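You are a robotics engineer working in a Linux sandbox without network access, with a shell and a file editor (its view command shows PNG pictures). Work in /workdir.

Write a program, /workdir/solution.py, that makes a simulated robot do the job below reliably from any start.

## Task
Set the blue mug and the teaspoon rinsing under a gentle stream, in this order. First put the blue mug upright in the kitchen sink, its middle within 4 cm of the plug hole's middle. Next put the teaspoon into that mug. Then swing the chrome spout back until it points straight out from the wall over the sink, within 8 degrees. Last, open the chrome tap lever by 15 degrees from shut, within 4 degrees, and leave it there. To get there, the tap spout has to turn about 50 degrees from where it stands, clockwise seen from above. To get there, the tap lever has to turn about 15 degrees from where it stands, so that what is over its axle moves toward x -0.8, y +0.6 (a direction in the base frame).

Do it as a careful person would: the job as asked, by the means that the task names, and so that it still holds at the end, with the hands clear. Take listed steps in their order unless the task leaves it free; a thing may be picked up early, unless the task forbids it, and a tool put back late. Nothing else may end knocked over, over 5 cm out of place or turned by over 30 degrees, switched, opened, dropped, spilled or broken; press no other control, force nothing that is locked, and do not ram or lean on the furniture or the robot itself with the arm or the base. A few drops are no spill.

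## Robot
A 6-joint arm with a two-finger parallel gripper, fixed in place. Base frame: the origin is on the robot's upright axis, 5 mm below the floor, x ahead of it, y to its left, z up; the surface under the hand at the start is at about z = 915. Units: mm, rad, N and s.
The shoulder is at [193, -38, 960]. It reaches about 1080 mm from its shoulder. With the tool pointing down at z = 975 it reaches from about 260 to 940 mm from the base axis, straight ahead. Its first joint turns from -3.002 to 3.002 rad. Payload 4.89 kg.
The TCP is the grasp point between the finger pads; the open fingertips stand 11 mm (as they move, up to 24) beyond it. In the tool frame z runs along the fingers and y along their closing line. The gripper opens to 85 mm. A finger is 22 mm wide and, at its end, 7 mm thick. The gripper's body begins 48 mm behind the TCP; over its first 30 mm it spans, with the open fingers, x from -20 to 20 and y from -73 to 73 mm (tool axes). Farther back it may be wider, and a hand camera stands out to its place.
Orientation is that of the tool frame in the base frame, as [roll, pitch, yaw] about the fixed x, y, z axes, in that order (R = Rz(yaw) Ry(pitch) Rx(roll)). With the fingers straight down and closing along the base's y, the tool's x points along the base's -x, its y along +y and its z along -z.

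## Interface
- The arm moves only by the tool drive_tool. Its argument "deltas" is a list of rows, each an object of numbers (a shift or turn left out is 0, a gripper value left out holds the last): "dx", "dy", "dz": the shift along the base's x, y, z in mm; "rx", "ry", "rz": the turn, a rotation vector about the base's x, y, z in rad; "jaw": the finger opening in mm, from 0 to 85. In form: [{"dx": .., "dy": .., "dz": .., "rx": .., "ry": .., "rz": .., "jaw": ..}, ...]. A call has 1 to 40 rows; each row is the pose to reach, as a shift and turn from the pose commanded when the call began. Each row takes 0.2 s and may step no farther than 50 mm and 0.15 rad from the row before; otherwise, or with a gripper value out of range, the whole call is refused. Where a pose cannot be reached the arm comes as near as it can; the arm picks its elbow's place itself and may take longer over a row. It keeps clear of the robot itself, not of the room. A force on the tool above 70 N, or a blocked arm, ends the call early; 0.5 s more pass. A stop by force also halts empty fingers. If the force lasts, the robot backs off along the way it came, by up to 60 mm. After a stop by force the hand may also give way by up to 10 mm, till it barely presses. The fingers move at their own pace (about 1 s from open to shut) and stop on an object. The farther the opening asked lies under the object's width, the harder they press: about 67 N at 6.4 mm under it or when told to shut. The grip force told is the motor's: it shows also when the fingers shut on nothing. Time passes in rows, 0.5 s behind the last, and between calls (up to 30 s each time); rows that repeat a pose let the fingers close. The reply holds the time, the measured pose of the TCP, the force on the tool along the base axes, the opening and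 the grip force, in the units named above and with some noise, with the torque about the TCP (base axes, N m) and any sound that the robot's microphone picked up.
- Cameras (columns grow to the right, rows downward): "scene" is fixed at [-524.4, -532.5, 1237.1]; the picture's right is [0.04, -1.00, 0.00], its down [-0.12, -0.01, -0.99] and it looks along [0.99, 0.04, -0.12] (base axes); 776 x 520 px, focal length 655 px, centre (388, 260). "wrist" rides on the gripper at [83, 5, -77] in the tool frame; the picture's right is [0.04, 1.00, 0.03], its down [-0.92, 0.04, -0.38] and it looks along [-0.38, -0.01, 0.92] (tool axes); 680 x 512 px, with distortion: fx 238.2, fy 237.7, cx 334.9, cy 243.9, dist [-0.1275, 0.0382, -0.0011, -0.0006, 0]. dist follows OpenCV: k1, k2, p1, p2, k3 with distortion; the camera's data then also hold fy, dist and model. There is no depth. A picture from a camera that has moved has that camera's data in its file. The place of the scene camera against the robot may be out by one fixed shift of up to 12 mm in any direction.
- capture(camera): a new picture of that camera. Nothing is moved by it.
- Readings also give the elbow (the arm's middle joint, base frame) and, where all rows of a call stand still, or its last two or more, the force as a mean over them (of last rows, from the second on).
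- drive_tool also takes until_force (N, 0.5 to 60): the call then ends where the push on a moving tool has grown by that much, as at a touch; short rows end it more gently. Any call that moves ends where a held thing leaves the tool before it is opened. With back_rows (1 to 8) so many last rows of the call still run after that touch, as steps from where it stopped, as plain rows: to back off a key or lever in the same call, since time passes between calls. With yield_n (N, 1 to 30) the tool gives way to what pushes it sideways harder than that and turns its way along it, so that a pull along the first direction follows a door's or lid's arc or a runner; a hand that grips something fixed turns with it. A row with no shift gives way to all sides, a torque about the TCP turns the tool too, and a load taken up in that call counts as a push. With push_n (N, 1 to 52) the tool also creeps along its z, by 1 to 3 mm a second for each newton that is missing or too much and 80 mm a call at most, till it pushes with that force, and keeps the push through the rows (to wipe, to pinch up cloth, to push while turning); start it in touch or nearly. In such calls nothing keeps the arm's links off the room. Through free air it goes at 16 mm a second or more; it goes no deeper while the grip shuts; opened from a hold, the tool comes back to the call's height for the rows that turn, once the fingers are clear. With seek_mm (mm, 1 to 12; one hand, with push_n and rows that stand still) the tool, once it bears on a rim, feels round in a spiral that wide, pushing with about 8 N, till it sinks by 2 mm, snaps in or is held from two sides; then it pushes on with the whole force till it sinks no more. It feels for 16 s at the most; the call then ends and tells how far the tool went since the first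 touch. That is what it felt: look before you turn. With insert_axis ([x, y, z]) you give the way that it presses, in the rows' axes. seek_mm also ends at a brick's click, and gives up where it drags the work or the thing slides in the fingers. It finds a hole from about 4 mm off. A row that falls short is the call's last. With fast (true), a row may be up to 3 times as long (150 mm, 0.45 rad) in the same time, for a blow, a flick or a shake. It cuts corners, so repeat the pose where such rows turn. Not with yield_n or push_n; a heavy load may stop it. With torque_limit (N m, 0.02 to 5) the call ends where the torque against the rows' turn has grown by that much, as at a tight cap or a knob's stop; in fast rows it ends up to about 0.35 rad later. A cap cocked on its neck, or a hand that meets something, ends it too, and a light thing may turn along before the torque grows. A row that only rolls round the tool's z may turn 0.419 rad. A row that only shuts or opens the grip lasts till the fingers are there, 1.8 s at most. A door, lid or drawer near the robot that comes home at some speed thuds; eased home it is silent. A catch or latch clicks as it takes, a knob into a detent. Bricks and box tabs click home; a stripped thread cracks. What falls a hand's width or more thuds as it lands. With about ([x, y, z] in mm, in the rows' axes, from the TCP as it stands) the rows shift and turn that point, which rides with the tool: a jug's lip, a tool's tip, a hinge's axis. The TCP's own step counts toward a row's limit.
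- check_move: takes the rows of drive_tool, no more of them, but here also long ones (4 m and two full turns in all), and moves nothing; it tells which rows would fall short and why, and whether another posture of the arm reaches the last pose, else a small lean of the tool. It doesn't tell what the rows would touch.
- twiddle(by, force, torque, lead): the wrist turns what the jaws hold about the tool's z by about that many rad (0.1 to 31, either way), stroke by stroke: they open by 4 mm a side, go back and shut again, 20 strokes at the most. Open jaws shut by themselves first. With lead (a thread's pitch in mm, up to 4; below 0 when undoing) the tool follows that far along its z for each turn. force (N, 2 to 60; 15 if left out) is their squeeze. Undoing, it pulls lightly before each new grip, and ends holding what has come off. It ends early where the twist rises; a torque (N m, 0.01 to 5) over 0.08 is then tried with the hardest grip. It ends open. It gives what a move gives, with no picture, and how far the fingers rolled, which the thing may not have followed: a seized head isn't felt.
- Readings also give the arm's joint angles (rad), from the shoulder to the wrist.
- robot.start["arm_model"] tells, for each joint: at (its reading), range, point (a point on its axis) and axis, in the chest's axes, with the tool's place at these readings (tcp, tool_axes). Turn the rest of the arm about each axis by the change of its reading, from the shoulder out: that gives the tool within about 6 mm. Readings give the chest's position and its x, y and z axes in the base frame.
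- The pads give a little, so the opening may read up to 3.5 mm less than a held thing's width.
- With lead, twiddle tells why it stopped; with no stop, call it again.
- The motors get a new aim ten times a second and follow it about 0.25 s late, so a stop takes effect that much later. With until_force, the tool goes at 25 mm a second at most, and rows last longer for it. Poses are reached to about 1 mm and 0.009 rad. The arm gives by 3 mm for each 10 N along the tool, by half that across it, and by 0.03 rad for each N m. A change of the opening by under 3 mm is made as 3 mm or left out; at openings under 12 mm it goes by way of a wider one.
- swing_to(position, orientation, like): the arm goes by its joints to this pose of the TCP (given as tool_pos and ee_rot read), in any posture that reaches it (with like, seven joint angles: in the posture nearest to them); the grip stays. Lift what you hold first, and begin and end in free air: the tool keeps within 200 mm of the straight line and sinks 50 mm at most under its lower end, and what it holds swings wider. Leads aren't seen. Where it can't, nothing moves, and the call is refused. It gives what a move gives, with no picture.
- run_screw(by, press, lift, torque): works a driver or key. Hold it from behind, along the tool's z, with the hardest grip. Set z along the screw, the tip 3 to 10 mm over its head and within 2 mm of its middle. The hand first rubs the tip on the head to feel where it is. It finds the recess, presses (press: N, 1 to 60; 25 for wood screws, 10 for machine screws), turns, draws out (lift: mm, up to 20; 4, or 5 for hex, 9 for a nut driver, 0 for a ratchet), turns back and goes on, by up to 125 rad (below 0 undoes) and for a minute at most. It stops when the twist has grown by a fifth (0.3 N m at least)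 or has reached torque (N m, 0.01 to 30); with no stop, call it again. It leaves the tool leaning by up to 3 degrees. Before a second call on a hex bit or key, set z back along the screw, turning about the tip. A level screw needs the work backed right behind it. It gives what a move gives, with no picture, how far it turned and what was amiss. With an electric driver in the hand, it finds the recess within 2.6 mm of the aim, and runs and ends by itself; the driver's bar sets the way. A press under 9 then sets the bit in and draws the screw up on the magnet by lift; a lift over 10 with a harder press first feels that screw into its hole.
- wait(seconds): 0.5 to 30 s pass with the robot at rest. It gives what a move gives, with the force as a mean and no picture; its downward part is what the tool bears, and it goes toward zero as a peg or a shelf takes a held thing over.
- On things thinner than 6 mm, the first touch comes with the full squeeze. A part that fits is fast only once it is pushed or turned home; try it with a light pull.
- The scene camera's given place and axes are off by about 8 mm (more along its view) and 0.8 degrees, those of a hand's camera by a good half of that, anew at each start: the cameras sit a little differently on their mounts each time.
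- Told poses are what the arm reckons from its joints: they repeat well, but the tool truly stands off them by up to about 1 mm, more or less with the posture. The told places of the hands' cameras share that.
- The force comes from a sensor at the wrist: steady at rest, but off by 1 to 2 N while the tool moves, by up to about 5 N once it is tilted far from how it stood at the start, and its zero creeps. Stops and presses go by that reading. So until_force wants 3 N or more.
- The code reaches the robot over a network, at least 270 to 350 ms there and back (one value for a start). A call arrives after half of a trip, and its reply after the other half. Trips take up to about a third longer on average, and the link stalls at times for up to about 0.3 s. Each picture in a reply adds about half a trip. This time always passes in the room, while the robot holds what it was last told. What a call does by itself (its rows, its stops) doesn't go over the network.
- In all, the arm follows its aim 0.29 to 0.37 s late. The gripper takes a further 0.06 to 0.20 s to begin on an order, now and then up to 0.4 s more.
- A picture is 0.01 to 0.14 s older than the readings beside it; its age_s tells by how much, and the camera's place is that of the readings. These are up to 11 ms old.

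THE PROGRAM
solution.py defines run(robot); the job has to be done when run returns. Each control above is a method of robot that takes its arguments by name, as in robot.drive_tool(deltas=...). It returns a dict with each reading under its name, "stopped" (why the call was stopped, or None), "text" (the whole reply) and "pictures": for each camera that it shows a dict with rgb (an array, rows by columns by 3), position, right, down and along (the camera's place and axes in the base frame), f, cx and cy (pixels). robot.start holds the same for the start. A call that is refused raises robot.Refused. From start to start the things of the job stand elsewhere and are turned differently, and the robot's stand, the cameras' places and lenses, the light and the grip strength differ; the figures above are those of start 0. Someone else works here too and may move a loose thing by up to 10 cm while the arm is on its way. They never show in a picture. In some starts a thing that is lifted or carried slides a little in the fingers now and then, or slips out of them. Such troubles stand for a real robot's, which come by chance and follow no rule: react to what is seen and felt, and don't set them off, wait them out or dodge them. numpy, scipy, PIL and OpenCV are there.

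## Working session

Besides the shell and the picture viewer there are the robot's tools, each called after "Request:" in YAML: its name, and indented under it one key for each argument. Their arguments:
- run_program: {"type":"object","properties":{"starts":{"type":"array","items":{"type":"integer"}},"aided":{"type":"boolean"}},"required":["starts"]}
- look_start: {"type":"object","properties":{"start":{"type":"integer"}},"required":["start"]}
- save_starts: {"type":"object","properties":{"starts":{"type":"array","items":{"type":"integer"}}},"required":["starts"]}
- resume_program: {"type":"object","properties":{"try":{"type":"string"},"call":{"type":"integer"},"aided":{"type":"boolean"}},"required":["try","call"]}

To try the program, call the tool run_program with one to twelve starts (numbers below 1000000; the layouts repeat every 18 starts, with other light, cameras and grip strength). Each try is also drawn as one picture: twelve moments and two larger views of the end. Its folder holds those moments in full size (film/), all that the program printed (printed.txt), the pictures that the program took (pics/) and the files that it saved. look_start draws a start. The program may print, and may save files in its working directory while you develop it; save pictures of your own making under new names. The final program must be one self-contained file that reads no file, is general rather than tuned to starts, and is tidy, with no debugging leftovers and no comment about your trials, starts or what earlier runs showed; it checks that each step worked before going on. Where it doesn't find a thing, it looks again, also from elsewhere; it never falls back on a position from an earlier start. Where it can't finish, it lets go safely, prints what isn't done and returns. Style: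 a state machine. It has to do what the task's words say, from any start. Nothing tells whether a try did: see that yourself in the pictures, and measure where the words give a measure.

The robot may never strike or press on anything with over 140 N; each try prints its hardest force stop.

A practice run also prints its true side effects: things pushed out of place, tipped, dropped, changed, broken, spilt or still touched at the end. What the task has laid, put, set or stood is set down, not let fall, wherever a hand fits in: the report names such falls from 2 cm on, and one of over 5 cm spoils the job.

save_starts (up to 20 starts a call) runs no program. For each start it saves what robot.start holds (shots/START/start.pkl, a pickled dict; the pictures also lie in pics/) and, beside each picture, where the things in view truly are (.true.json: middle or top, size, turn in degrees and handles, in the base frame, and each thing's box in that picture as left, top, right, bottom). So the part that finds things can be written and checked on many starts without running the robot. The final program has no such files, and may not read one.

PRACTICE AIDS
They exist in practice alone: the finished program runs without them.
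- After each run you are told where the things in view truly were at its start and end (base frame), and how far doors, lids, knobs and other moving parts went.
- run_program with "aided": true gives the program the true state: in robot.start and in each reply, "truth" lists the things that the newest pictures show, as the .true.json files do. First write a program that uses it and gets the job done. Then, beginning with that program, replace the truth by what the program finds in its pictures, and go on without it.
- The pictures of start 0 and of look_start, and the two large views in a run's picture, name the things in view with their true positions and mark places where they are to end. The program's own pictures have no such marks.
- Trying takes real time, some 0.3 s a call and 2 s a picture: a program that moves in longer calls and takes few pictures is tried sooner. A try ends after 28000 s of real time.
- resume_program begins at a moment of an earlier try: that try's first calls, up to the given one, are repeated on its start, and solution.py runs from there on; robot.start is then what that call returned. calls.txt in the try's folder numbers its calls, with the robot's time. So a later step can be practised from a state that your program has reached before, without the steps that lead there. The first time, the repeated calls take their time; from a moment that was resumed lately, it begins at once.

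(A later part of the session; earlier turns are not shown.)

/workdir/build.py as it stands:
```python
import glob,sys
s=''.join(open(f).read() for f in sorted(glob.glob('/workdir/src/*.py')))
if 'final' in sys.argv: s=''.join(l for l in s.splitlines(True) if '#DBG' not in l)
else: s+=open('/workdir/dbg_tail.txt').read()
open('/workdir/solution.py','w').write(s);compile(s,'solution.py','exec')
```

```bash
cd /workdir && cat src/g_hand.py && cat src/a_head.py
```

```text
class Setback(Exception):
    """A step didn't work; the text says what happened."""


class NoWay(Setback):
    """The hand can't get to where a step needs it."""


class Hand:
    """Moves the tool in the sink frame and takes its pictures."""

    def __init__(self, robot, rig, room):
        self.robot, self.rig, self.room = robot, rig, room
        self.reading = robot.start
        self.jaw = float(np.clip(self.width, 0, OPEN))
        self.load = None

    @property
    def width(self):
        return self.reading["gripper_width"]

    @property
    def holding(self):
        return self.load is not None and self.width > 1.5

    @property
    def pose(self):
        frame = self.rig.frame
        axes = frame.axes.T @ Rotation.from_euler("xyz", self.reading["ee_rot"]).as_matrix()
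        return unwound(frame, pose_from(frame.local(self.reading["tool_pos"]), axes))

    def rows(self, poses):
        """Rows of drive_tool that lead through these poses."""
        here, to_base = self.pose, self.rig.frame.axes.T
        turns = Rotation.from_matrix(tool_axes(poses) @ tool_axes(here).T).as_rotvec()
        moves = np.c_[(poses[:, :3] - here[:3]) @ to_base, turns @ to_base, np.full(len(poses), self.jaw)]
        return [dict(zip(("dx", "dy", "dz", "rx", "ry", "rz", "jaw"), move)) for move in moves.tolist()]

    def drive(self, poses, **options):
        """Go through the poses. Returns why the robot stopped early, or None."""
        for part in np.array_split(poses, (len(poses) + 39) // 40):
            self.reading = self.robot.drive_tool(deltas=self.rows(part), **options)
            DEBUG and trace_move(self, part, options)  #DBG
            if self.reading["stopped"]:
                return self.reading["stopped"]
            if np.linalg.norm(self.pose[:3] - part[-1, :3]) > 20:
                raise Setback("the arm fell short of its aim")
        return None

    def follow(self, corners, stride=20.0, **options):
        """Go in straight legs through corner poses, expecting no contact."""
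        corners = [self.pose, *corners]
        stopped = self.drive(steps_through(corners, stride), **options)
        if stopped:
            raise Setback(stopped)

    def catch_up(self, goal, direction, slack):
        """The arm gives under a load: push on in this direction until the tool lags by less than the slack."""
        direction = direction / np.linalg.norm(direction)
        for gain in (1.2, 2.0, 2.0):
            lag = (goal - self.pose)[:3] @ direction
            if lag < slack or np.linalg.norm(self.reading["force"]) > 50:
                return
            self.follow([shifted(self.pose, gain * lag * direction)], 3.0)

    def feel(self, corners, stride, force, within):
        """Go through corner poses, the last leg in short strides, until something is touched near the end."""
        poses = np.r_[steps_through([self.pose, *corners[:-1]], 5.0), steps_through(corners[-2:], stride)]
        stopped = self.drive(poses, until_force=force) or "nothing was felt where a surface should be"
        if "as was asked" not in stopped:
            raise Setback(stopped)
        if np.linalg.norm(self.pose[:3] - corners[-1][:3]) > within:
            raise Setback("something was in the way")

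    def back_out(self):
        """Draw the fingers back along themselves from whatever they are around, as far as there is room."""
        poses = backed(self.pose, np.array([[0.0], [20], [40], [60]]))
        gaps = self.room.clearance(poses, self.jaw, touching=True).min(1)
        clear = np.cumprod(gaps >= min(gaps[0], 8.0)).sum()
        self.drive(steps_through([self.pose, poses[clear - 1]], 10.0))

    def grip(self, jaw):
        if abs(jaw - self.jaw) > 1:
            self.jaw = jaw
            self.drive(np.tile(self.pose, (3, 1)))

    def allowed(self, corners):
        """Whether the arm gets through these poses without meeting the robot itself or a joint's end."""
        poses = steps_through([self.pose, *corners])
        poses = poses[::-1][::(len(poses) + 39) // 40][::-1]
        return "fall short" not in self.robot.check_move(deltas=self.rows(poses))["text"]

    def travel(self, goal, jaw=None, then=()):
        """Go to a pose by a clear way, if the arm can go on from there through the poses in then."""
        jaw = self.jaw if jaw is None else jaw
        goal = unwound(self.rig.frame, goal)
        if self.room.clearance(goal[None], jaw, self.load).min() < 0:
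            return False
        if jaw < self.jaw:
            self.grip(jaw)
        routes = self.room.routes(self.pose, goal, jaw, self.load)
        for corners in itertools.islice(routes, 3 if len(then) else 24):
            if self.allowed(corners[1:] + list(then)):
                self.follow(corners[1:], 40.0 if self.load is None else 25.0)
                self.grip(jaw)
                return True
        return False

    def choose(self, plans, jaw, dislike, enough=25.0, touching=False):
        """Numbers of the plans (plan, step, pose) that keep clear, the best first."""
        gaps = self.room.clearance(plans.reshape(-1, 6), jaw, self.load if not touching else None, touching)
        gaps = gaps.reshape(len(plans), -1).min(1)
        merit = np.minimum(gaps, enough) - dislike - 1.5 * np.abs(plans[:, 0, 5] - self.pose[5])
        order = [k for k in np.argsort(-merit) if gaps[k] > 2]
        DEBUG and note("choose", len(order), len(plans), gaps.max(), *((gaps[order[0]], plans[order[0], -1]) if order else ()))  #DBG
        return [order[k] for k in (0, 1, 3, 6, 10, 16, 25, 40, 60) if k < len(order)]

    def approach(self, plans, order, jaws, what):
        """Travel to the first pose of the best plan that can be reached, and return its number."""
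        for k in order:
            if any(self.travel(plans[k, 0], jaw, plans[k, 1:]) for jaw in jaws):
                return k
        raise NoWay(f"there is no clear way to {what}")

    def plans(self, *steps):
        """Arrays of poses stacked into plans, all steps on the first one's turn of the last joint."""
        turn = unwound(self.rig.frame, steps[0]) - steps[0]
        return np.stack(steps, 1) + turn[:, None]

    def look(self):
        view = View(self.rig, self.robot.capture(camera="wrist")["pictures"]["wrist"], np.clip(self.width, 0, OPEN))
        DEBUG and trace_view(self, view)  #DBG
        return view

    def look_at(self, target, distance, lean, toward, side=None):
        """A view of a point from about this direction; side is the wanted spin from the heading."""
        leans, towards, spins, distances = grid(
            np.clip(lean + np.radians([-20, -10, 0, 10, 20]), 0, 1.4), toward + np.radians(np.arange(-45, 46, 15)),
            np.radians(np.arange(0, 360, 30)), distance * np.array([1, 1.25, 1.6])).reshape(-1, 4).T
        poses = make_pose(target, towards + spins, leans, towards)
        sight = np.min([self.room.to_rest(backed(poses, back)[:, :3]) for back in (90, 130, 170)], 0)
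        poses = shifted(backed(poses, distances[:, None]), -tool_axes(poses) @ self.rig.eye)
        dislike = 30 * np.abs(leans - lean) + 30 * np.abs(towards - toward) * np.sin(lean) + 20 * distances / distance
        dislike += np.maximum(25 - sight, 0)
        if side is not None:
            dislike += 40 * np.abs(wrap(spins - side))
        plans = self.plans(poses)
        self.approach(plans, self.choose(plans, OPEN, dislike, enough=30.0), [OPEN], "a place to look from")
        return self.look()
"""Rinse the blue mug and the teaspoon: mug into the sink, spoon into the mug, spout, lever."""
import collections
import contextlib
import enum
import itertools
from dataclasses import dataclass, replace

import cv2
import numpy as np
from scipy import ndimage, optimize, spatial
from scipy.spatial.transform import Rotation

UP = np.array([0.0, 0.0, 1.0])
OPEN = 85.0

# The sink unit in its own frame (mm): origin over the bowl's middle at counter height, x toward the wall.
COUNTER_GUESS = 912.0
MOUTH, MOUTH_CORNER = np.array([184.0, 229.0]), 52.0
BOWL, FLOOR = np.array([173.0, 218.0]), -170.0
RIM_FRONT, RIM_BACK, RIM_SIDE = -225.0, 283.0, 268.0
COUNTER_FRONT, WALL = -315.0, 305.0
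DRAIN = np.array([30.0, 0.0, FLOOR])

# The counter left of the sink is mapped from pictures; the arm keeps out of the boxes around it.
CELL, TALLEST, FAR = 6.0, 310.0, 5000.0
MAP_X, MAP_Y = np.arange(-330, 301, CELL), np.arange(240, 841, CELL)
ON_COUNTER = np.outer(MAP_X > COUNTER_FRONT, MAP_Y > RIM_SIDE)
KEEP_OUT = [((WALL, -FAR, -FAR), (FAR, FAR, FAR)),
            ((-70, -FAR, 590), (FAR, FAR, FAR)),
            ((COUNTER_FRONT, -FAR, -FAR), (FAR, -RIM_SIDE - 20, TALLEST)),
            ((COUNTER_FRONT, MAP_Y[-1], -FAR), (FAR, FAR, TALLEST))]

# The robot: where its first two axes meet (base frame), and balls that fill its hand (tool frame).
SHOULDER = (60.0, 0.0, 960.0)
HAND_BALLS = np.array([(0, 0, -115, 41), (0, 0, -150, 42), (0, 0, -190, 44), (0, 0, -228, 46), (0, 0, -264, 46),
                       (-44, 0, -80, 20), (-44, 0, -100, 20), (55, 0, -108, 16)], float)


def heading(angle):
    """Level unit vector(s) at this angle from the x axis."""
    return np.stack([np.cos(angle), np.sin(angle), np.zeros_like(angle)], -1)


def wrap(angle):
    return (angle + np.pi) % (2 * np.pi) - np.pi


def about_z(angle):
    return Rotation.from_rotvec(np.multiply.outer(angle, UP)).as_matrix()


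def grid(*axes):
    """All combinations of the axes' values, with the coordinates last."""
    return np.stack(np.meshgrid(*axes, indexing="ij"), -1).astype(float)


def level_grid(x0, x1, y0, y1, step, z=0.0):
    return grid(np.arange(x0, x1, step), np.arange(y0, y1, step), [z])[:, :, 0]


def blur(image, sigma):
    return cv2.GaussianBlur(image.astype(np.float32), (0, 0), sigma)


def descend(misfit, start, step):
    """The nearest minimum of a function whose unknowns are all in about millimetres."""
    simplex = start + np.r_[np.zeros((1, len(start))), step * np.eye(len(start))]
    return optimize.minimize(misfit, start, method="Nelder-Mead",
                             options=dict(initial_simplex=simplex, xatol=0.1, fatol=1e-3)).x


def fingertip(jaw):
    """How far the fingertips stand beyond the TCP at this opening."""
    return np.sqrt(57.0 ** 2 - (jaw / 2 - 6.0) ** 2) - 33.0


def gripper_balls(jaw):
    """Balls (x, y, z, radius; tool frame) that fill the fingers and the palm."""
    half, tip = jaw / 2, fingertip(jaw)
    side = [(x, half + 4, tip - back, 6) for x in (-6, 6) for back in (5, 14)]
    side += [(0, half + 8, tip - 27, 12), (0, half + 13, tip - 44, 17), (0, half * 0.6 + 34, tip - 64, 17),
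             (0, half * 0.3 + 44, -68, 17), (0, 46, -85, 17), (0, half * 0.5 + 12, -48, 20)]
    return np.array(side + [(x, -y, z, r) for x, y, z, r in side] + [(0, 0, -84, 37)], float)
```

```bash
cd /workdir && cat src/h_job.py
```

```text
# Survey poses as x, y, z, spin, lean and heading of the lean (degrees), over the sink and over the counter.
SINK_TOUR = [(-110, 20, 260, 0, 0, 0), (-70, 60, 270, 80, 0, 0)]
COUNTER_TOUR = [(20, 130, 280, 80, 25, 30), (50, 200, 300, 80, 30, 0), (-60, 340, 355, 80, 30, 0),
                (-150, 350, 340, 80, 0, 0), (-150, 470, 340, 80, 0, 0), (-150, 590, 340, 80, 0, 0),
                (-150, 700, 340, 80, 0, 0), (-190, 660, 340, 0, 0, 0), (-60, 620, 355, -80, 30, 0),
                (-60, 480, 355, -80, 30, 0), (-60, 340, 355, -80, 30, 0), (-190, 500, 340, 0, 0, 0),
                (-190, 350, 340, 0, 0, 0)]
# Places on the counter and in the sink that get a close look if the survey doesn't show the teaspoon.
SPOON_SEARCH = [(90, 350, 0), (-60, 350, 0), (-210, 350, 0), (-40, 100, FLOOR), (60, 100, FLOOR), (60, -100, FLOOR),
                (-40, -100, FLOOR), (-210, 520, 0), (-60, 520, 0), (90, 520, 0), (-60, 680, 0), (-210, 680, 0)]
SINK_FLOOR = level_grid(-135, 136, -180, 181, CELL, FLOOR).reshape(-1, 3)
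RIM_JAW, SPOON_JAW, SPOUT_JAW, LEVER_JAW = 36.0, 30.0, 60.0, 30.0
# Grips on the teaspoon: the lean, the camera's side, and how far behind the spoon's middle.
SPOON_GRIPS = grid(np.radians(np.arange(10, 56, 5)), [0, np.pi], [32, 42]).reshape(-1, 3).T
LEVER_GOAL, PAD_GIVE = np.radians([15, 0.7])
MOST_VISITS, MOST_REGRIPS = 8, 2


class State(enum.Enum):
    """Each value names the method of Job that carries the state out and returns the next state."""
    FIND_SINK = "find_sink"
    FIND_MUG = "find_mug"
    PICK_MUG = "pick_mug"
    PLACE_MUG = "place_mug"
    CHECK_MUG = "check_mug"
    FIND_SPOON = "find_spoon"
    PICK_SPOON = "pick_spoon"
    DRAG_SPOON = "drag_spoon"
    PLACE_SPOON = "place_spoon"
    CHECK_SPOON = "check_spoon"
    CHECK_SPOUT = "check_spout"
    SWING_SPOUT = "swing_spout"
    CHECK_LEVER = "check_lever"
    TURN_LEVER = "turn_lever"
    DONE = "done"


# Where the job goes on after a setback. States that aren't listed are simply tried again.
AFTER_SETBACK = {
    State.FIND_MUG: State.CHECK_MUG,
    State.PICK_MUG: State.CHECK_MUG,
    State.PLACE_MUG: State.CHECK_MUG,
    State.FIND_SPOON: State.CHECK_SPOON,
    State.PICK_SPOON: State.FIND_SPOON,
    State.DRAG_SPOON: State.FIND_SPOON,
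    State.PLACE_SPOON: State.CHECK_SPOON,
    State.SWING_SPOUT: State.CHECK_SPOUT,
    State.TURN_LEVER: State.CHECK_LEVER,
}
STEPS = ["the blue mug into the sink", "the teaspoon into the mug", "the spout straight out", "the lever open"]


class Job:
    def __init__(self, robot):
        self.robot = robot
        self.rig = Rig(robot.start)
        self.room = Room(self.rig)
        self.hand = Hand(robot, self.rig, self.room)
        self.fresh_views, self.footprints = [], None
        self.mug = self.spoon = self.spoon_hint = self.picked_at = None
        self.tap = Tap()
        self.steps_done = self.regrips = 0
        self.visits = collections.Counter()

    def run(self):
        state = State.FIND_SINK
        while state is not State.DONE and self.visits[state] < MOST_VISITS:
            self.visits[state] += 1
            DEBUG and note("STATE", state.name)  #DBG
            try:
                state = getattr(self, state.value)()
            except (Setback, self.robot.Refused) as setback:
                print(f"{state.value}: {setback}")
                DEBUG and (self.hand.look(), self.hand.robot.capture(camera="scene"))  #DBG
                self.let_go()
                state = AFTER_SETBACK.get(state, state)
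        if self.footprints is not None:
            with contextlib.suppress(Setback, self.robot.Refused):
                self.hand.travel(make_pose([-170, 40, 260]))
        print("Done." if state is State.DONE else "Not done: " + "; ".join(STEPS[self.steps_done:]) + ".")

    def let_go(self):
        """Set what is still held back down where it was taken, and get the fingers clear."""
        hand = self.hand
        with contextlib.suppress(Setback, self.robot.Refused):
            if hand.holding:
                hand.back_out()
                if not hand.travel(shifted(self.picked_at, 120 * UP)):
                    hand.travel(shifted(self.picked_at, 45 * UP))
                hand.feel([hand.pose, shifted(hand.pose, (FLOOR - hand.pose[2]) * UP)], 2.0, 5, np.inf)
        hand.load = None
        self.spoon_hint = np.r_[hand.pose[:2], FLOOR * (np.abs(hand.pose[:2]) < MOUTH).all()]
        with contextlib.suppress(Setback, self.robot.Refused):
            if hand.jaw < OPEN:
                hand.grip(max(hand.jaw, min(hand.width + 24, SPOUT_JAW)))
                hand.back_out()

    # Getting to know the place

    def tour(self, stops, visit):
        """Views from the stops that can be reached; each visit looks from a little elsewhere."""
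        aside = 35 * heading(2.4 * visit) * (visit > 1)
        return [self.hand.look() for stop in stops
                if self.hand.travel(make_pose(stop[:3] + aside, *np.radians(stop[3:])), OPEN)]

    def look_round(self):
        """Views from where the hand is, turning and leaning it more and more."""
        hand = self.hand
        yield hand.look()
        home = hand.pose
        for spin, lean in np.radians([(40, 0), (-40, 0), (-40, 25), (40, 25), (100, 25), (-100, 25)]):
            pose = make_pose(home[:3], home[5] + spin, lean, -self.rig.frame.yaw)
            if hand.allowed([pose]):
                hand.follow([pose])
                yield hand.look()

    def find_sink(self):
        rig, visit, views = self.rig, self.visits[State.FIND_SINK], []
        for view in self.look_round():
            views = views[-1:] + [view]
            score, frame = search_sink(views)
            DEBUG and note("search", score)  #DBG
            if score > 0.35:
                break
        else:
            raise Setback("the sink isn't in sight")
        rig.frame = frame
        over_sink = self.tour(SINK_TOUR, visit)
        if not over_sink:
            raise Setback("there is no clear way to the sink")
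        score, frame = search_sink(over_sink)
        DEBUG and note("search", score)  #DBG
        if score < 0.35:
            raise Setback("the sink isn't where it seemed to be")
        rig.frame = frame
        views = self.tour(COUNTER_TOUR, visit)
        if not (len(views) > 5 and calibrate(rig, over_sink + views) and refine_sink(rig, over_sink + views)):
            raise Setback("the pictures don't agree on the sink")
        balance_white(rig, views)
        self.fresh_views = views
        self.measure_spout()
        return State.FIND_MUG

    def survey(self, visit):
        """Map the counter as it is now, and return the views of it."""
        views, self.fresh_views = self.fresh_views or self.tour(COUNTER_TOUR, visit), []
        if len(views) <= 5:
            raise Setback("the counter can't be looked over")
        heights, self.footprints = map_clutter(views)
        self.room.set_clutter(heights)
        DEBUG and trace("map", heights, self.footprints)  #DBG
        return views

    def grasp(self, thing, widest):
        """Shut the fingers on a thing, and note that it now rides with the tool."""
        hand = self.hand
        hand.grip(0.0)
        if not 2.5 < hand.width < widest:
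            raise Setback(f"the fingers shut to {hand.width:.1f} mm")
        self.picked_at, balls = hand.pose, thing.balls()
        hand.load = np.c_[(balls[:, :3] - hand.pose[:3]) @ tool_axes(hand.pose), balls[:, 3]]

    # The mug

    def find_mug(self):
        views = self.survey(self.visits[State.FIND_MUG])
        cells, heights = grid(MAP_X, MAP_Y, [0])[:, :, 0], self.room.heights
        mug = search_mug(views, cells[ndimage.maximum_filter(heights, 11) >= min(50, heights.max())])
        DEBUG and note(mug)  #DBG
        if mug.score < 0.4:
            raise Setback("no upright blue mug is in sight")
        near = np.linalg.norm(cells[:, :, None, :2] - mug.balls()[:, :2], axis=-1).min(-1) < 45
        self.room.set_clutter(heights * ~(near & (heights < mug.height + 22)))
        self.mug = self.room.mug = mug
        return State.PICK_MUG

    def pick_mug(self):
        """Take the mug from above by its wall, one finger inside."""
        hand, mug = self.hand, self.mug
        sides, flips, leans = grid(np.radians(np.arange(45, 316, 15)) + mug.handle, [-np.pi / 2, np.pi / 2],
                                   np.radians([-15, 0, 15])).reshape(-1, 3).T
        walls = mug.foot + (mug.radius - 2.5) * heading(sides) + (mug.height - 6) * UP
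        grips = make_pose(walls, sides + flips, leans, sides + flips)
        plans = hand.plans(*(shifted(grips, z * UP) for z in (75, 38, 0)))
        dislike = 40 * np.abs(leans) + 3 * np.abs(np.sin(sides - mug.handle))
        self.room.mug = None
        order = hand.choose(plans, RIM_JAW, dislike, enough=35.0)
        self.room.mug = mug
        k = hand.approach(plans, order, (OPEN, RIM_JAW), "the mug")
        hand.grip(RIM_JAW)
        hand.follow(plans[k, 1:2])
        seen = fit_mug([hand.look()], mug, 21)
        DEBUG and note(seen)  #DBG
        if seen.score < 0.15 or np.linalg.norm(seen.foot - mug.foot) > 12:
            raise Setback("the mug is no longer there")
        plan = shifted(plans[k], seen.foot - mug.foot)
        self.mug = replace(mug, foot=seen.foot)
        hand.follow(plan[1:], 5.0, until_force=8)
        self.grasp(self.mug, 12)
        self.room.mug = None
        hand.follow([shifted(hand.pose, 45 * UP)], 10.0)
        lifted = fit_mug([hand.look()], replace(self.mug, foot=seen.foot + 45 * UP), 15)
        DEBUG and note("lifted", lifted)  #DBG
        if not hand.holding or lifted.score < 0.15:
            raise Setback("the mug didn't come up with the hand")
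        return State.PLACE_MUG

    def place_mug(self):
        hand, foot = self.hand, self.mug.foot
        ends = np.array([shifted(swung(self.picked_at, foot, turn * UP), DRAIN - foot)
                         for turn in np.radians(np.arange(0, 360, 15))])
        plans = hand.plans(*(shifted(ends, z * UP) for z in (215, 120, 35)))
        k = hand.approach(plans, hand.choose(plans, 0.0, 0.0, enough=45.0, touching=True), [0.0], "the plug hole")
        hand.follow(plans[k, 2:])
        hand.feel([shifted(plans[k, 2], -down * UP) for down in (20, 50)], 2.0, 7, 48)
        DEBUG and note("mug down", hand.pose - plans[k, 2])  #DBG
        hand.follow([shifted(hand.pose, -1.5 * UP)])
        hand.grip(RIM_JAW)
        hand.load = None
        hand.follow([shifted(hand.pose, 80 * UP)])
        return State.CHECK_MUG

    def look_into_sink(self):
        """Views of the sink's floor, and the state that deals with the mug unless it stands on the plug hole."""
        views = [self.hand.look_at(DRAIN + 70 * UP, 240, 0.5, toward) for toward in (0.4, -1.2)]
        mug = search_mug(views, SINK_FLOOR)
        DEBUG and note(mug)  #DBG
        self.steps_done, self.room.mug = 0, None
        if mug.score < 0.15:
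            return views, State.FIND_MUG
        self.mug = self.room.mug = fit_mug(views, replace(self.mug or mug, foot=mug.foot), 6)
        middles = self.mug.foot + np.outer([0, 19], heading(self.mug.handle))
        if np.linalg.norm(middles - DRAIN, axis=1).max() > 34:
            return views, State.PICK_MUG
        self.steps_done = 1
        return views, None

    def check_mug(self):
        # If the mug isn't in the sink, it may now stand anywhere on the counter.
        self.room.set_clutter(np.maximum(self.room.heights, Mug.height * ON_COUNTER))
        self.spoon_hint = None
        return self.look_into_sink()[1] or State.FIND_SPOON

    # The teaspoon

    def taken_up(self, points):
        """Whether each point is off the counter and the sink's floor, or under something that stands there."""
        if points[..., 2].mean() < FLOOR / 2:
            return (np.abs(points[..., :2]) > BOWL - 10).any(-1) | (self.room.to_mug(points) < 8)
        cells = np.moveaxis(points[..., :2] - [MAP_X[0], MAP_Y[0]], -1, 0) / CELL
        gaps = ndimage.map_coordinates(ndimage.distance_transform_edt(~self.footprints), cells, order=1, mode="nearest")
        return (gaps * CELL < 11) | (points[..., 0] < COUNTER_FRONT + 7) | (points[..., 1] < MAP_Y[0])

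    def spoon_places(self):
        """Points where the teaspoon may lie, the likeliest first."""
        hint, self.spoon_hint, places = self.spoon_hint, None, np.array(SPOON_SEARCH, float)
        if hint is not None:
            near = np.linalg.norm(places[:, :2] - hint[:2], axis=1) < 200
            yield from [hint, *places[near]]
            places = places[~near]
        views = self.survey(self.visits[State.FIND_SPOON])
        guesses = search_spoons(views, (-300, 220, 270, 720), 0.0, self.taken_up)
        DEBUG and note("guess", *guesses)  #DBG
        yield from (guess.middle for guess in guesses if guess.score > 0.15)
        yield from places

    def find_spoon(self):
        """Look closely at one place after another; a doubtful find counts only if no place shows a better one."""
        best, self.spoon = 0.43, None
        for place in self.spoon_places():
            views = [self.hand.look_at(place, 200, 0.3, toward) for toward in (2.0, 0.6)]
            bounds = np.repeat(place[:2], 2) + np.tile([-110, 110], 2)
            guesses = search_spoons(views, bounds, place[2], self.taken_up)
            guess, spoon = max(((guess, fit_spoon(views, guess)) for guess in guesses),
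                               key=lambda pair: pair[0].score + pair[1].score)
            DEBUG and note("close", guess, spoon)  #DBG
            if guess.score > 0.18 and guess.score + spoon.score > best:
                best, self.spoon = guess.score + spoon.score, spoon
                if guess.score > 0.29 and best > 0.54:
                    break
        if self.spoon is None:
            raise Setback("no teaspoon is in sight")
        return State.PICK_SPOON

    def spoon_plans(self, spoon):
        """Ways to take the handle by its edges, leaning toward the bowl so that the spoon can hang down later."""
        leans, flips, backs = SPOON_GRIPS
        grips = on_fingertips(spoon.middle - np.outer(backs, heading(spoon.yaw)), leans, spoon.yaw, flips, SPOON_JAW)
        return self.hand.plans(backed(shifted(grips, 20 * UP), 40), shifted(grips, 20 * UP), grips)

    def pick_spoon(self):
        hand, plans = self.hand, self.spoon_plans(self.spoon)
        leans, flips, backs = SPOON_GRIPS
        order = hand.choose(plans, SPOON_JAW, 20 * np.abs(leans - 0.65) + 0.8 * backs - flips, touching=True)
        try:
            k = hand.approach(plans, order, (70.0, 50.0, SPOON_JAW), "the teaspoon")
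        except NoWay:
            return State.DRAG_SPOON
        seen = fit_spoon([hand.look()], self.spoon)
        DEBUG and note(seen)  #DBG
        if seen.score < 0.15:
            raise Setback("the teaspoon is no longer there")
        self.spoon, plan = seen, self.spoon_plans(seen)[k]
        hand.grip(SPOON_JAW)
        hand.feel([plan[1], shifted(plan[2], 7 * UP), shifted(plan[2], -10 * UP)], 1.0, 4, 17)
        DEBUG and note("touch", hand.pose - plan[2])  #DBG
        self.grasp(self.spoon, 14)
        # Near the counter's edge the spoon is lifted inward, so that it doesn't hang over the floor.
        inward = shifted(plan[1], np.array([50.0, 0, 25]))
        go_inward = self.spoon.middle[0] < COUNTER_FRONT + 140 and (
            self.room.clearance(inward[None], hand.jaw, hand.load).min() > 15)
        hand.follow([plan[1], inward if go_inward else plan[0]], 10.0)
        DEBUG and hand.look()  #DBG
        if not hand.holding:
            raise Setback("the teaspoon didn't come up with the hand")
        return State.PLACE_SPOON

    def drag_spoon(self):
        """Slide a spoon that can't be gripped to a freer spot, with the shut fingertips on one of its broad ends."""
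        hand, spoon = self.hand, self.spoon

        def merit(way):
            length = np.linalg.norm(way)
            swept = spoon.balls()[:, :3] + np.linspace(0, 1 + 25 / length, 10)[:, None, None] * way
            if np.diff(self.taken_up(swept).sum(1)).max() > 0:
                return -np.inf
            grips = self.spoon_plans(replace(spoon, middle=spoon.middle + way))[:, -1]
            return min(self.room.clearance(grips, SPOON_JAW, touching=True).min(1).max(), 30) - 0.1 * length

        ways = np.multiply.outer([40, 70, 100], heading(np.radians(np.arange(0, 360, 20)))).reshape(-1, 3)
        way = max(ways, key=merit)
        DEBUG and note("drag", way, merit(way))  #DBG
        if merit(way) == -np.inf:
            raise NoWay("there is no room to slide the teaspoon")
        leans, towards, flips, alongs = grid(np.radians([5, 15, 30, 45]), np.radians(np.arange(0, 360, 20)),
                                             [0, np.pi], [-60, -50, 45]).reshape(-1, 4).T
        spots = spoon.middle + np.outer(alongs, heading(spoon.yaw)) + 4 * UP
        presses = on_fingertips(spots, leans, towards, flips, 0.0)
        plans = hand.plans(backed(presses, 50), shifted(presses, 12 * UP), presses, shifted(presses, way / 2),
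                           shifted(presses, way), backed(shifted(presses, way), 50))
        order = hand.choose(plans, 0.0, 20 * leans + 0.1 * alongs, touching=True)
        plan = plans[hand.approach(plans, order, [0.0], "the teaspoon")]
        hand.feel([plan[1], shifted(plan[2], -14 * UP)], 1.0, 4, 26)
        DEBUG and note("press", hand.pose - plan[2])  #DBG
        pressing = shifted(hand.pose, -3 * UP)
        hand.follow([pressing, pressing, shifted(pressing, way)], 5.0, until_force=25)
        hand.follow(plan[-1:], 10.0)
        self.spoon_hint = spoon.middle + way
        return State.FIND_SPOON

    def amiss_over_mug(self):
        """What the camera shows that would make the spoon miss the mug, or None."""
        view, pose, spoon = self.hand.look(), self.hand.pose, self.spoon
        seen = search_mug([view], SINK_FLOOR)
        if seen.score > 0.25 and np.linalg.norm(seen.foot - self.mug.foot) > 20:
            return "the mug has been moved"
        carry = tool_axes(self.picked_at) @ tool_axes(pose).T
        middle = pose[:3] + (spoon.middle - self.picked_at[:3]) @ carry
        DEBUG and note("target", seen, held_bowl_score(view, middle, about_z(spoon.yaw).T @ carry))  #DBG
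        if self.regrips < MOST_REGRIPS and held_bowl_score(view, middle, about_z(spoon.yaw).T @ carry) < 0.27:
            self.regrips += 1
            return "the teaspoon has turned in the fingers"
        return None

    def place_spoon(self):
        """Stand the spoon in the mug, bowl first, and let go once it bears on the bottom."""
        hand, mug, tip, yaw = self.hand, self.mug, self.spoon.tip(), self.spoon.yaw
        slopes, towards = grid(np.radians([60, 68, 76]), np.radians(np.arange(-180, 180, 15))).reshape(-1, 2).T
        upended = np.array([swung(swung(self.picked_at, tip, slope * heading(yaw + np.pi / 2)), tip,
                                  wrap(toward - yaw) * UP) for slope, toward in zip(slopes, towards)])
        aside = (35 / np.tan(slopes))[:, None] * heading(towards)
        plans = hand.plans(*(shifted(upended, mug.foot + share * aside + z * UP - tip) for share, z in
                             ((0, 215), (0, mug.height + 30), (0, mug.height - 25), (1, 20), (1, 5))))
        order = hand.choose(plans, SPOON_JAW, 40 * np.abs(slopes - 1.3), touching=True)
        plan = plans[hand.approach(plans, order, [0.0], "the mug in the sink")]
        hand.follow(plan[1:2])
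        amiss = self.amiss_over_mug()
        if amiss:
            hand.follow(plan[:1])
            raise Setback(amiss)
        hand.feel([*plan[2:4], shifted(plan[4], -12 * UP)], 2.0, 3, 47)
        DEBUG and note("spoon down", hand.pose - plan[4])  #DBG
        hand.grip(SPOON_JAW)
        hand.load = None
        hand.follow([backed(hand.pose, 45), shifted(backed(hand.pose, 45), 70 * UP)], 10.0)
        return State.CHECK_SPOON

    def check_spoon(self):
        views, back_to = self.look_into_sink()
        if back_to:
            return back_to
        views.append(self.hand.look_at(self.mug.foot + 70 * UP, 240, 0.1, 0.0))
        DEBUG and note("bottom", bottom_contrast(views, self.mug))  #DBG
        if bottom_contrast(views, self.mug) < 0.6:
            return State.FIND_SPOON
        self.steps_done = 2
        return State.CHECK_SPOUT

    # The tap

    def keep_tap(self, tap, part):
        DEBUG and note(tap, np.degrees(getattr(tap, part)))  #DBG
        if tap.score < 0.15:
            raise Setback(f"the {part} isn't in sight")
        self.tap = tap
        self.room.set_tap([tap])

    def measure_spout(self):
        aside = 0.1 * np.sin(2.4 * self.visits[State.CHECK_SPOUT])
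        views = [self.hand.look_at([170, -40, 250], 330, 1.15, toward + aside, np.pi / 2)
                 for toward in (-0.6, 0.0, 0.6)]
        self.keep_tap(fit_spout(views, self.tap), "spout")

    def turn_part(self, part, goal, grips, dislike, centre, axis, jaws, slack):
        """Grip the spout or the lever in one of the given poses and turn it about its axis to the goal."""
        hand, tap = self.hand, self.tap
        turn = goal - getattr(tap, part)
        after = replace(tap, **{part: goal})
        arcs = [np.array([swung(grip, centre, share * turn * axis) for grip in grips])
                for share in np.linspace(0, 1, 7)]
        plans = hand.plans(backed(grips, 55), *arcs, backed(arcs[-1], 55))
        self.room.set_tap([after], without=part)
        order = hand.choose(plans, jaws[0], dislike)
        self.room.set_tap([tap])
        plan = plans[hand.approach(plans, order, jaws[:1], f"the {part}")]
        self.room.set_tap([replace(tap, **{part: goal - share * turn}) for share in np.linspace(0, 1, 7)])
        hand.follow(plan[1:2], 5.0, until_force=10)
        hand.grip(jaws[1])
        if hand.width < 5 or hand.reading["finger_force"] < 5:
            raise Setback(f"the fingers missed the {part}")
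        hand.follow(plan[2:-1], 8.0)
        hand.catch_up(plan[-2], np.cross(np.sign(turn) * axis, plan[-2, :3] - centre), slack)
        hand.grip(jaws[0])
        hand.follow(plan[-1:], 10.0)
        self.room.set_tap([after])

    def check_spout(self):
        self.measure_spout()
        if abs(self.tap.spout) > np.radians(3.5):
            return State.SWING_SPOUT
        self.steps_done = 3
        return State.CHECK_LEVER

    def swing_spout(self):
        tap = self.tap
        leans, towards, flips = grid(np.radians([55, 65, 75]), tap.spout + np.radians(np.arange(-45, 46, 15)),
                                     [0, np.pi]).reshape(-1, 3).T
        grips = make_pose(tap.spout_grip(), towards + flips, leans, towards)
        self.turn_part("spout", 0.0, grips, 10 * np.abs(leans - 1.15) + 8 * np.abs(towards - tap.spout + 0.4),
                       np.array(tap.foot), UP, (SPOUT_JAW, 19.0), slack=6.0)
        return State.CHECK_SPOUT

    def check_lever(self):
        aside = 0.08 * np.sin(2.4 * self.visits[State.CHECK_LEVER])
        towards = sorted((-1.1, -0.75, 0.3), reverse=bool(self.hand.pose[1] < 0))
        views = [self.hand.look_at([225, -60, 115], 260, 1.1, toward + aside) for toward in towards]
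        self.keep_tap(fit_lever(views, self.tap), "lever")
        if abs(self.tap.lever - LEVER_GOAL) > np.radians(2.3):
            return State.TURN_LEVER
        return State.DONE

    def turn_lever(self):
        tap = self.tap
        leans, towards, flips = grid(np.radians([40, 50, 60]), np.radians(np.arange(0, 46, 7.5)),
                                     [0, np.pi]).reshape(-1, 3).T
        grips = backed(make_pose(tap.lever_line(82.0), towards + flips, leans, towards), 6)
        goal = LEVER_GOAL + PAD_GIVE * np.sign(LEVER_GOAL - tap.lever)
        self.turn_part("lever", goal, grips, 10 * np.abs(leans - 0.9) + 8 * np.abs(towards - 0.4),
                       np.array(tap.axle), np.array([0, -1.0, 0]), (LEVER_JAW, 0.0), slack=1.0)
        return State.CHECK_LEVER


def run(robot):
    Job(robot).run()
```

```bash
cd /workdir && cat dev.py; cat dbg_plain.txt; cat mkres.py; ls runs | tail -30; ls runs/018_start3612; cat runs/018_start3612/printed.txt; tail -70 runs/018_start3612/calls.txt
```

```text
import itertools,glob,time
from common import *
DBG=[];DEBUG=True; COUNTER_GUESS=912
for f in sorted(glob.glob('/workdir/src/*.py')): exec(compile(open(f).read(),f,'exec'))
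np.set_printoptions(precision=2,suppress=True,linewidth=160)
S4=[1,3,4,7,9,10,13,14,17]
def load4(i,cal=True):
    import os
    o,R,st,log=pickle.load(open(f'runs/004_start{i}/log.pkl','rb'))
    rig=Rig(st); rig.frame=Frame([o[0],o[1],912],np.arctan2(R[1,0],R[0,0]))
    f=f'v/cal{i}.pkl'
    if cal and os.path.exists(f): rig.mount_error,oo,yy=pickle.load(open(f,'rb')); rig.frame=Frame(oo,yy)
    views=[View(rig,c['pictures']['wrist'],85) for r,c in log]
    return rig,views,o
cm=lambda h:cv2.applyColorMap((np.nan_to_num(h,nan=-40)*.72+30).clip(0,255).astype(np.uint8),cv2.COLORMAP_TURBO)
def load4s(i):
    rig,views,o=load4(i);H,hs=pickle.load(open(f'v/st{i}.pkl','rb'))
    for v,h in zip(views[2:],hs): v.heights=h
    return rig,views[2:],H
BLUE={1:(260,551,-45),3:(374,411,132),14:(621,133,14)}
note=print
def trace(*a): pass
def loadrun(d):
    """rig (final calibration), all views, trace list, start"""
    st,T=pickle.load(open(glob.glob(f'/workdir/runs/*{d}')[-1]+'/trace.pkl','rb'))
    V=[t for t in T if t[0]=='view'];rig=Rig(st)
    rig.mount_error,rig.frame,rig.grey=V[-1][3],Frame(*V[-1][4:6]),V[-1][6]
    views=[View(rig,t[1]['pictures']['wrist'],np.clip(t[2]['gripper_width'],0,85)) for t in V]
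    return rig,views,T,st
def bgr(v,g=1): return (v.image[...,2::-1]*g).clip(0,255).astype(np.uint8).copy()
def events(run,prefix):
    """(line, view numbers before it, state) for notes lines that start with prefix"""
    vs=[];out=[];state=None
    for l in open(glob.glob(f'/workdir/runs/*{run}')[-1]+'/notes.txt'):
        if l.startswith('  view'): vs.append(int(l.split()[1]))
        if l.startswith('STATE'): state=l.split()[1]
        if l.startswith(prefix): out.append((l.strip(),list(vs),state))
    return out
import re
def nums(l): return [float(x) for x in re.findall(r'-?\d+\.?\d*',l)]
def crop(v,p,h,S):
    c=v.pixels(np.array([p],float))[0].astype(int)+200
    return cv2.resize(cv2.copyMakeBorder(bgr(v),200,200,200,200,0)[c[1]-h:c[1]+h,c[0]-h:c[0]+h],None,fx=S,fy=S,interpolation=cv2.INTER_CUBIC)


import pickle
DEBUG = True
DBG = collections.deque(maxlen=3)
TRACE = []
np.set_printoptions(precision=2, suppress=True, linewidth=200)
_print = print
def note(*a):
    with open("notes.txt", "a") as f:
        _print(*[round(float(x), 3) if isinstance(x, (float, np.floating)) else x for x in a], file=f)
def print(*a):
    note(*a)
    if a[0] not in ("cal", "sink"): _print(*a)
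def _short(self): return type(self).__name__ + "(" + " ".join(f"{k}={np.round(np.array(v, float), 2)}" for k, v in vars(self).items()) + ")"
Mug.__repr__ = Spoon.__repr__ = Tap.__repr__ = _short
def trace(*a): TRACE.append(a)
def trace_move(hand, part, options):
    r = hand.reading
    TRACE.append(("move", part, options, hand.jaw, r))
    if r["stopped"] or options or hand.load is not None or np.ptp(part, axis=0).max() == 0 or np.linalg.norm(r["force"]) > 8:
        note("  mv t", r["time"], len(part), hand.pose, "jaw", hand.jaw, r["gripper_width"], r["finger_force"], r["force"], r["stopped"] or "", r.get("sound", r.get("heard", "")))
def trace_view(hand, view):
    note("  view", sum(t[0] == "view" for t in TRACE), hand.pose)
    TRACE.append(("view", LAST[0], hand.reading, hand.rig.mount_error, hand.rig.frame.origin, hand.rig.frame.yaw, hand.rig.grey))
LAST = [None]
class Spy:
    def __init__(self, robot): self._r = robot
    def __getattr__(self, k): return getattr(self._r, k)
    def capture(self, **k):
        LAST[0] = self._r.capture(**k)
        return LAST[0]
_run = run
def run(robot):
    try: _run(Spy(robot))
    finally: pickle.dump((robot.start, TRACE), open("trace.pkl", "wb"))
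"""usage: mkres.py RUN bodyfile -> solution.py that resumes with that run's calibration"""
import sys,subprocess,shutil
from dev import *
rig,views,T,st=loadrun(sys.argv[1])
m=[t for t in T if t[0]=='map'][-1]
shutil.copy('dbg_plain.txt','dbg_tail.txt');subprocess.run(['python3','build.py'])
import base64,zlib
blob=base64.b64encode(zlib.compress(pickle.dumps((rig.mount_error,rig.frame.origin,rig.frame.yaw,rig.grey,m[1],m[2])))).decode()
open('solution.py','a').write(f'''
import base64, zlib
def _run(robot):
    s = dict(robot.start); s["pictures"] = robot.capture(camera="wrist")["pictures"]; robot.start = s
    self = Job(robot); rig, hand, room = self.rig, self.hand, self.room
    rig.mount_error, o, y, rig.grey, H, self.footprints = pickle.loads(zlib.decompress(base64.b64decode("{blob}")))
    rig.frame = Frame(o, y); room.set_clutter(H)
    self.tap = Tap(spout=0.87); room.set_tap([self.tap])
'''+''.join('    '+l for l in open(sys.argv[2])))
009_start195
009_start196
009_start197
010_start180
010_start184
010_start185
010_start196
011_start196
012_start180
012_start183
012_start184
012_start187
012_start190
012_start192
013_start180
014_start192
014_start196
014_start202
014_start203
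014_start206
014_start209
015_start188
016_start209
017_start209
018_start3600
018_start3604
018_start3608
018_start3610
018_start3612
018_start3617
calls.txt
film
film.png
pics
printed.txt
solution.py
swing_spout: there is no clear way to the spout
swing_spout: there is no clear way to the spout
swing_spout: there is no clear way to the spout
swing_spout: there is no clear way to the spout
swing_spout: there is no clear way to the spout
swing_spout: there is no clear way to the spout
swing_spout: there is no clear way to the spout
swing_spout: there is no clear way to the spout
Not done: the spout straight out; the lever open.
153 236.8 s drive_tool
154 237.1 s capture
155 237.6 s check_move
156 239.7 s drive_tool
157 240.0 s capture
158 240.8 s check_move
159 245.8 s drive_tool
160 246.1 s capture
161 246.6 s check_move
162 249.7 s drive_tool
163 250.0 s capture
164 250.6 s check_move
165 253.7 s drive_tool
166 254.0 s capture
167 254.8 s check_move
168 259.4 s drive_tool
169 259.7 s capture
170 260.2 s check_move
171 263.3 s drive_tool
172 263.6 s capture
173 264.1 s check_move
174 266.5 s drive_tool
175 266.8 s capture
176 267.6 s check_move
177 272.2 s drive_tool
178 272.5 s capture
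179 273.0 s check_move
180 276.2 s drive_tool
181 276.5 s capture
182 277.0 s check_move
183 279.3 s drive_tool
184 279.6 s capture
185 280.4 s check_move
186 284.7 s drive_tool
187 285.0 s capture
188 285.6 s check_move
189 289.0 s drive_tool
190 289.3 s capture
191 289.8 s check_move
192 292.1 s drive_tool
193 292.4 s capture
194 293.3 s check_move
195 297.1 s drive_tool
196 297.4 s capture
197 297.9 s check_move
198 301.0 s drive_tool
199 301.3 s capture
200 301.8 s check_move
201 304.0 s drive_tool
202 304.3 s capture
203 305.1 s check_move
204 310.1 s drive_tool
205 310.4 s capture
206 310.9 s check_move
207 314.1 s drive_tool
208 314.4 s capture
209 314.9 s check_move
210 317.0 s drive_tool
211 317.3 s capture
212 318.1 s check_move
213 322.1 s drive_tool
214 322.4 s capture
215 322.9 s check_move
216 326.0 s drive_tool
217 326.3 s capture
218 326.8 s check_move
219 329.0 s drive_tool
220 329.3 s capture
221 330.1 s check_move
222 336.2 s drive_tool
```

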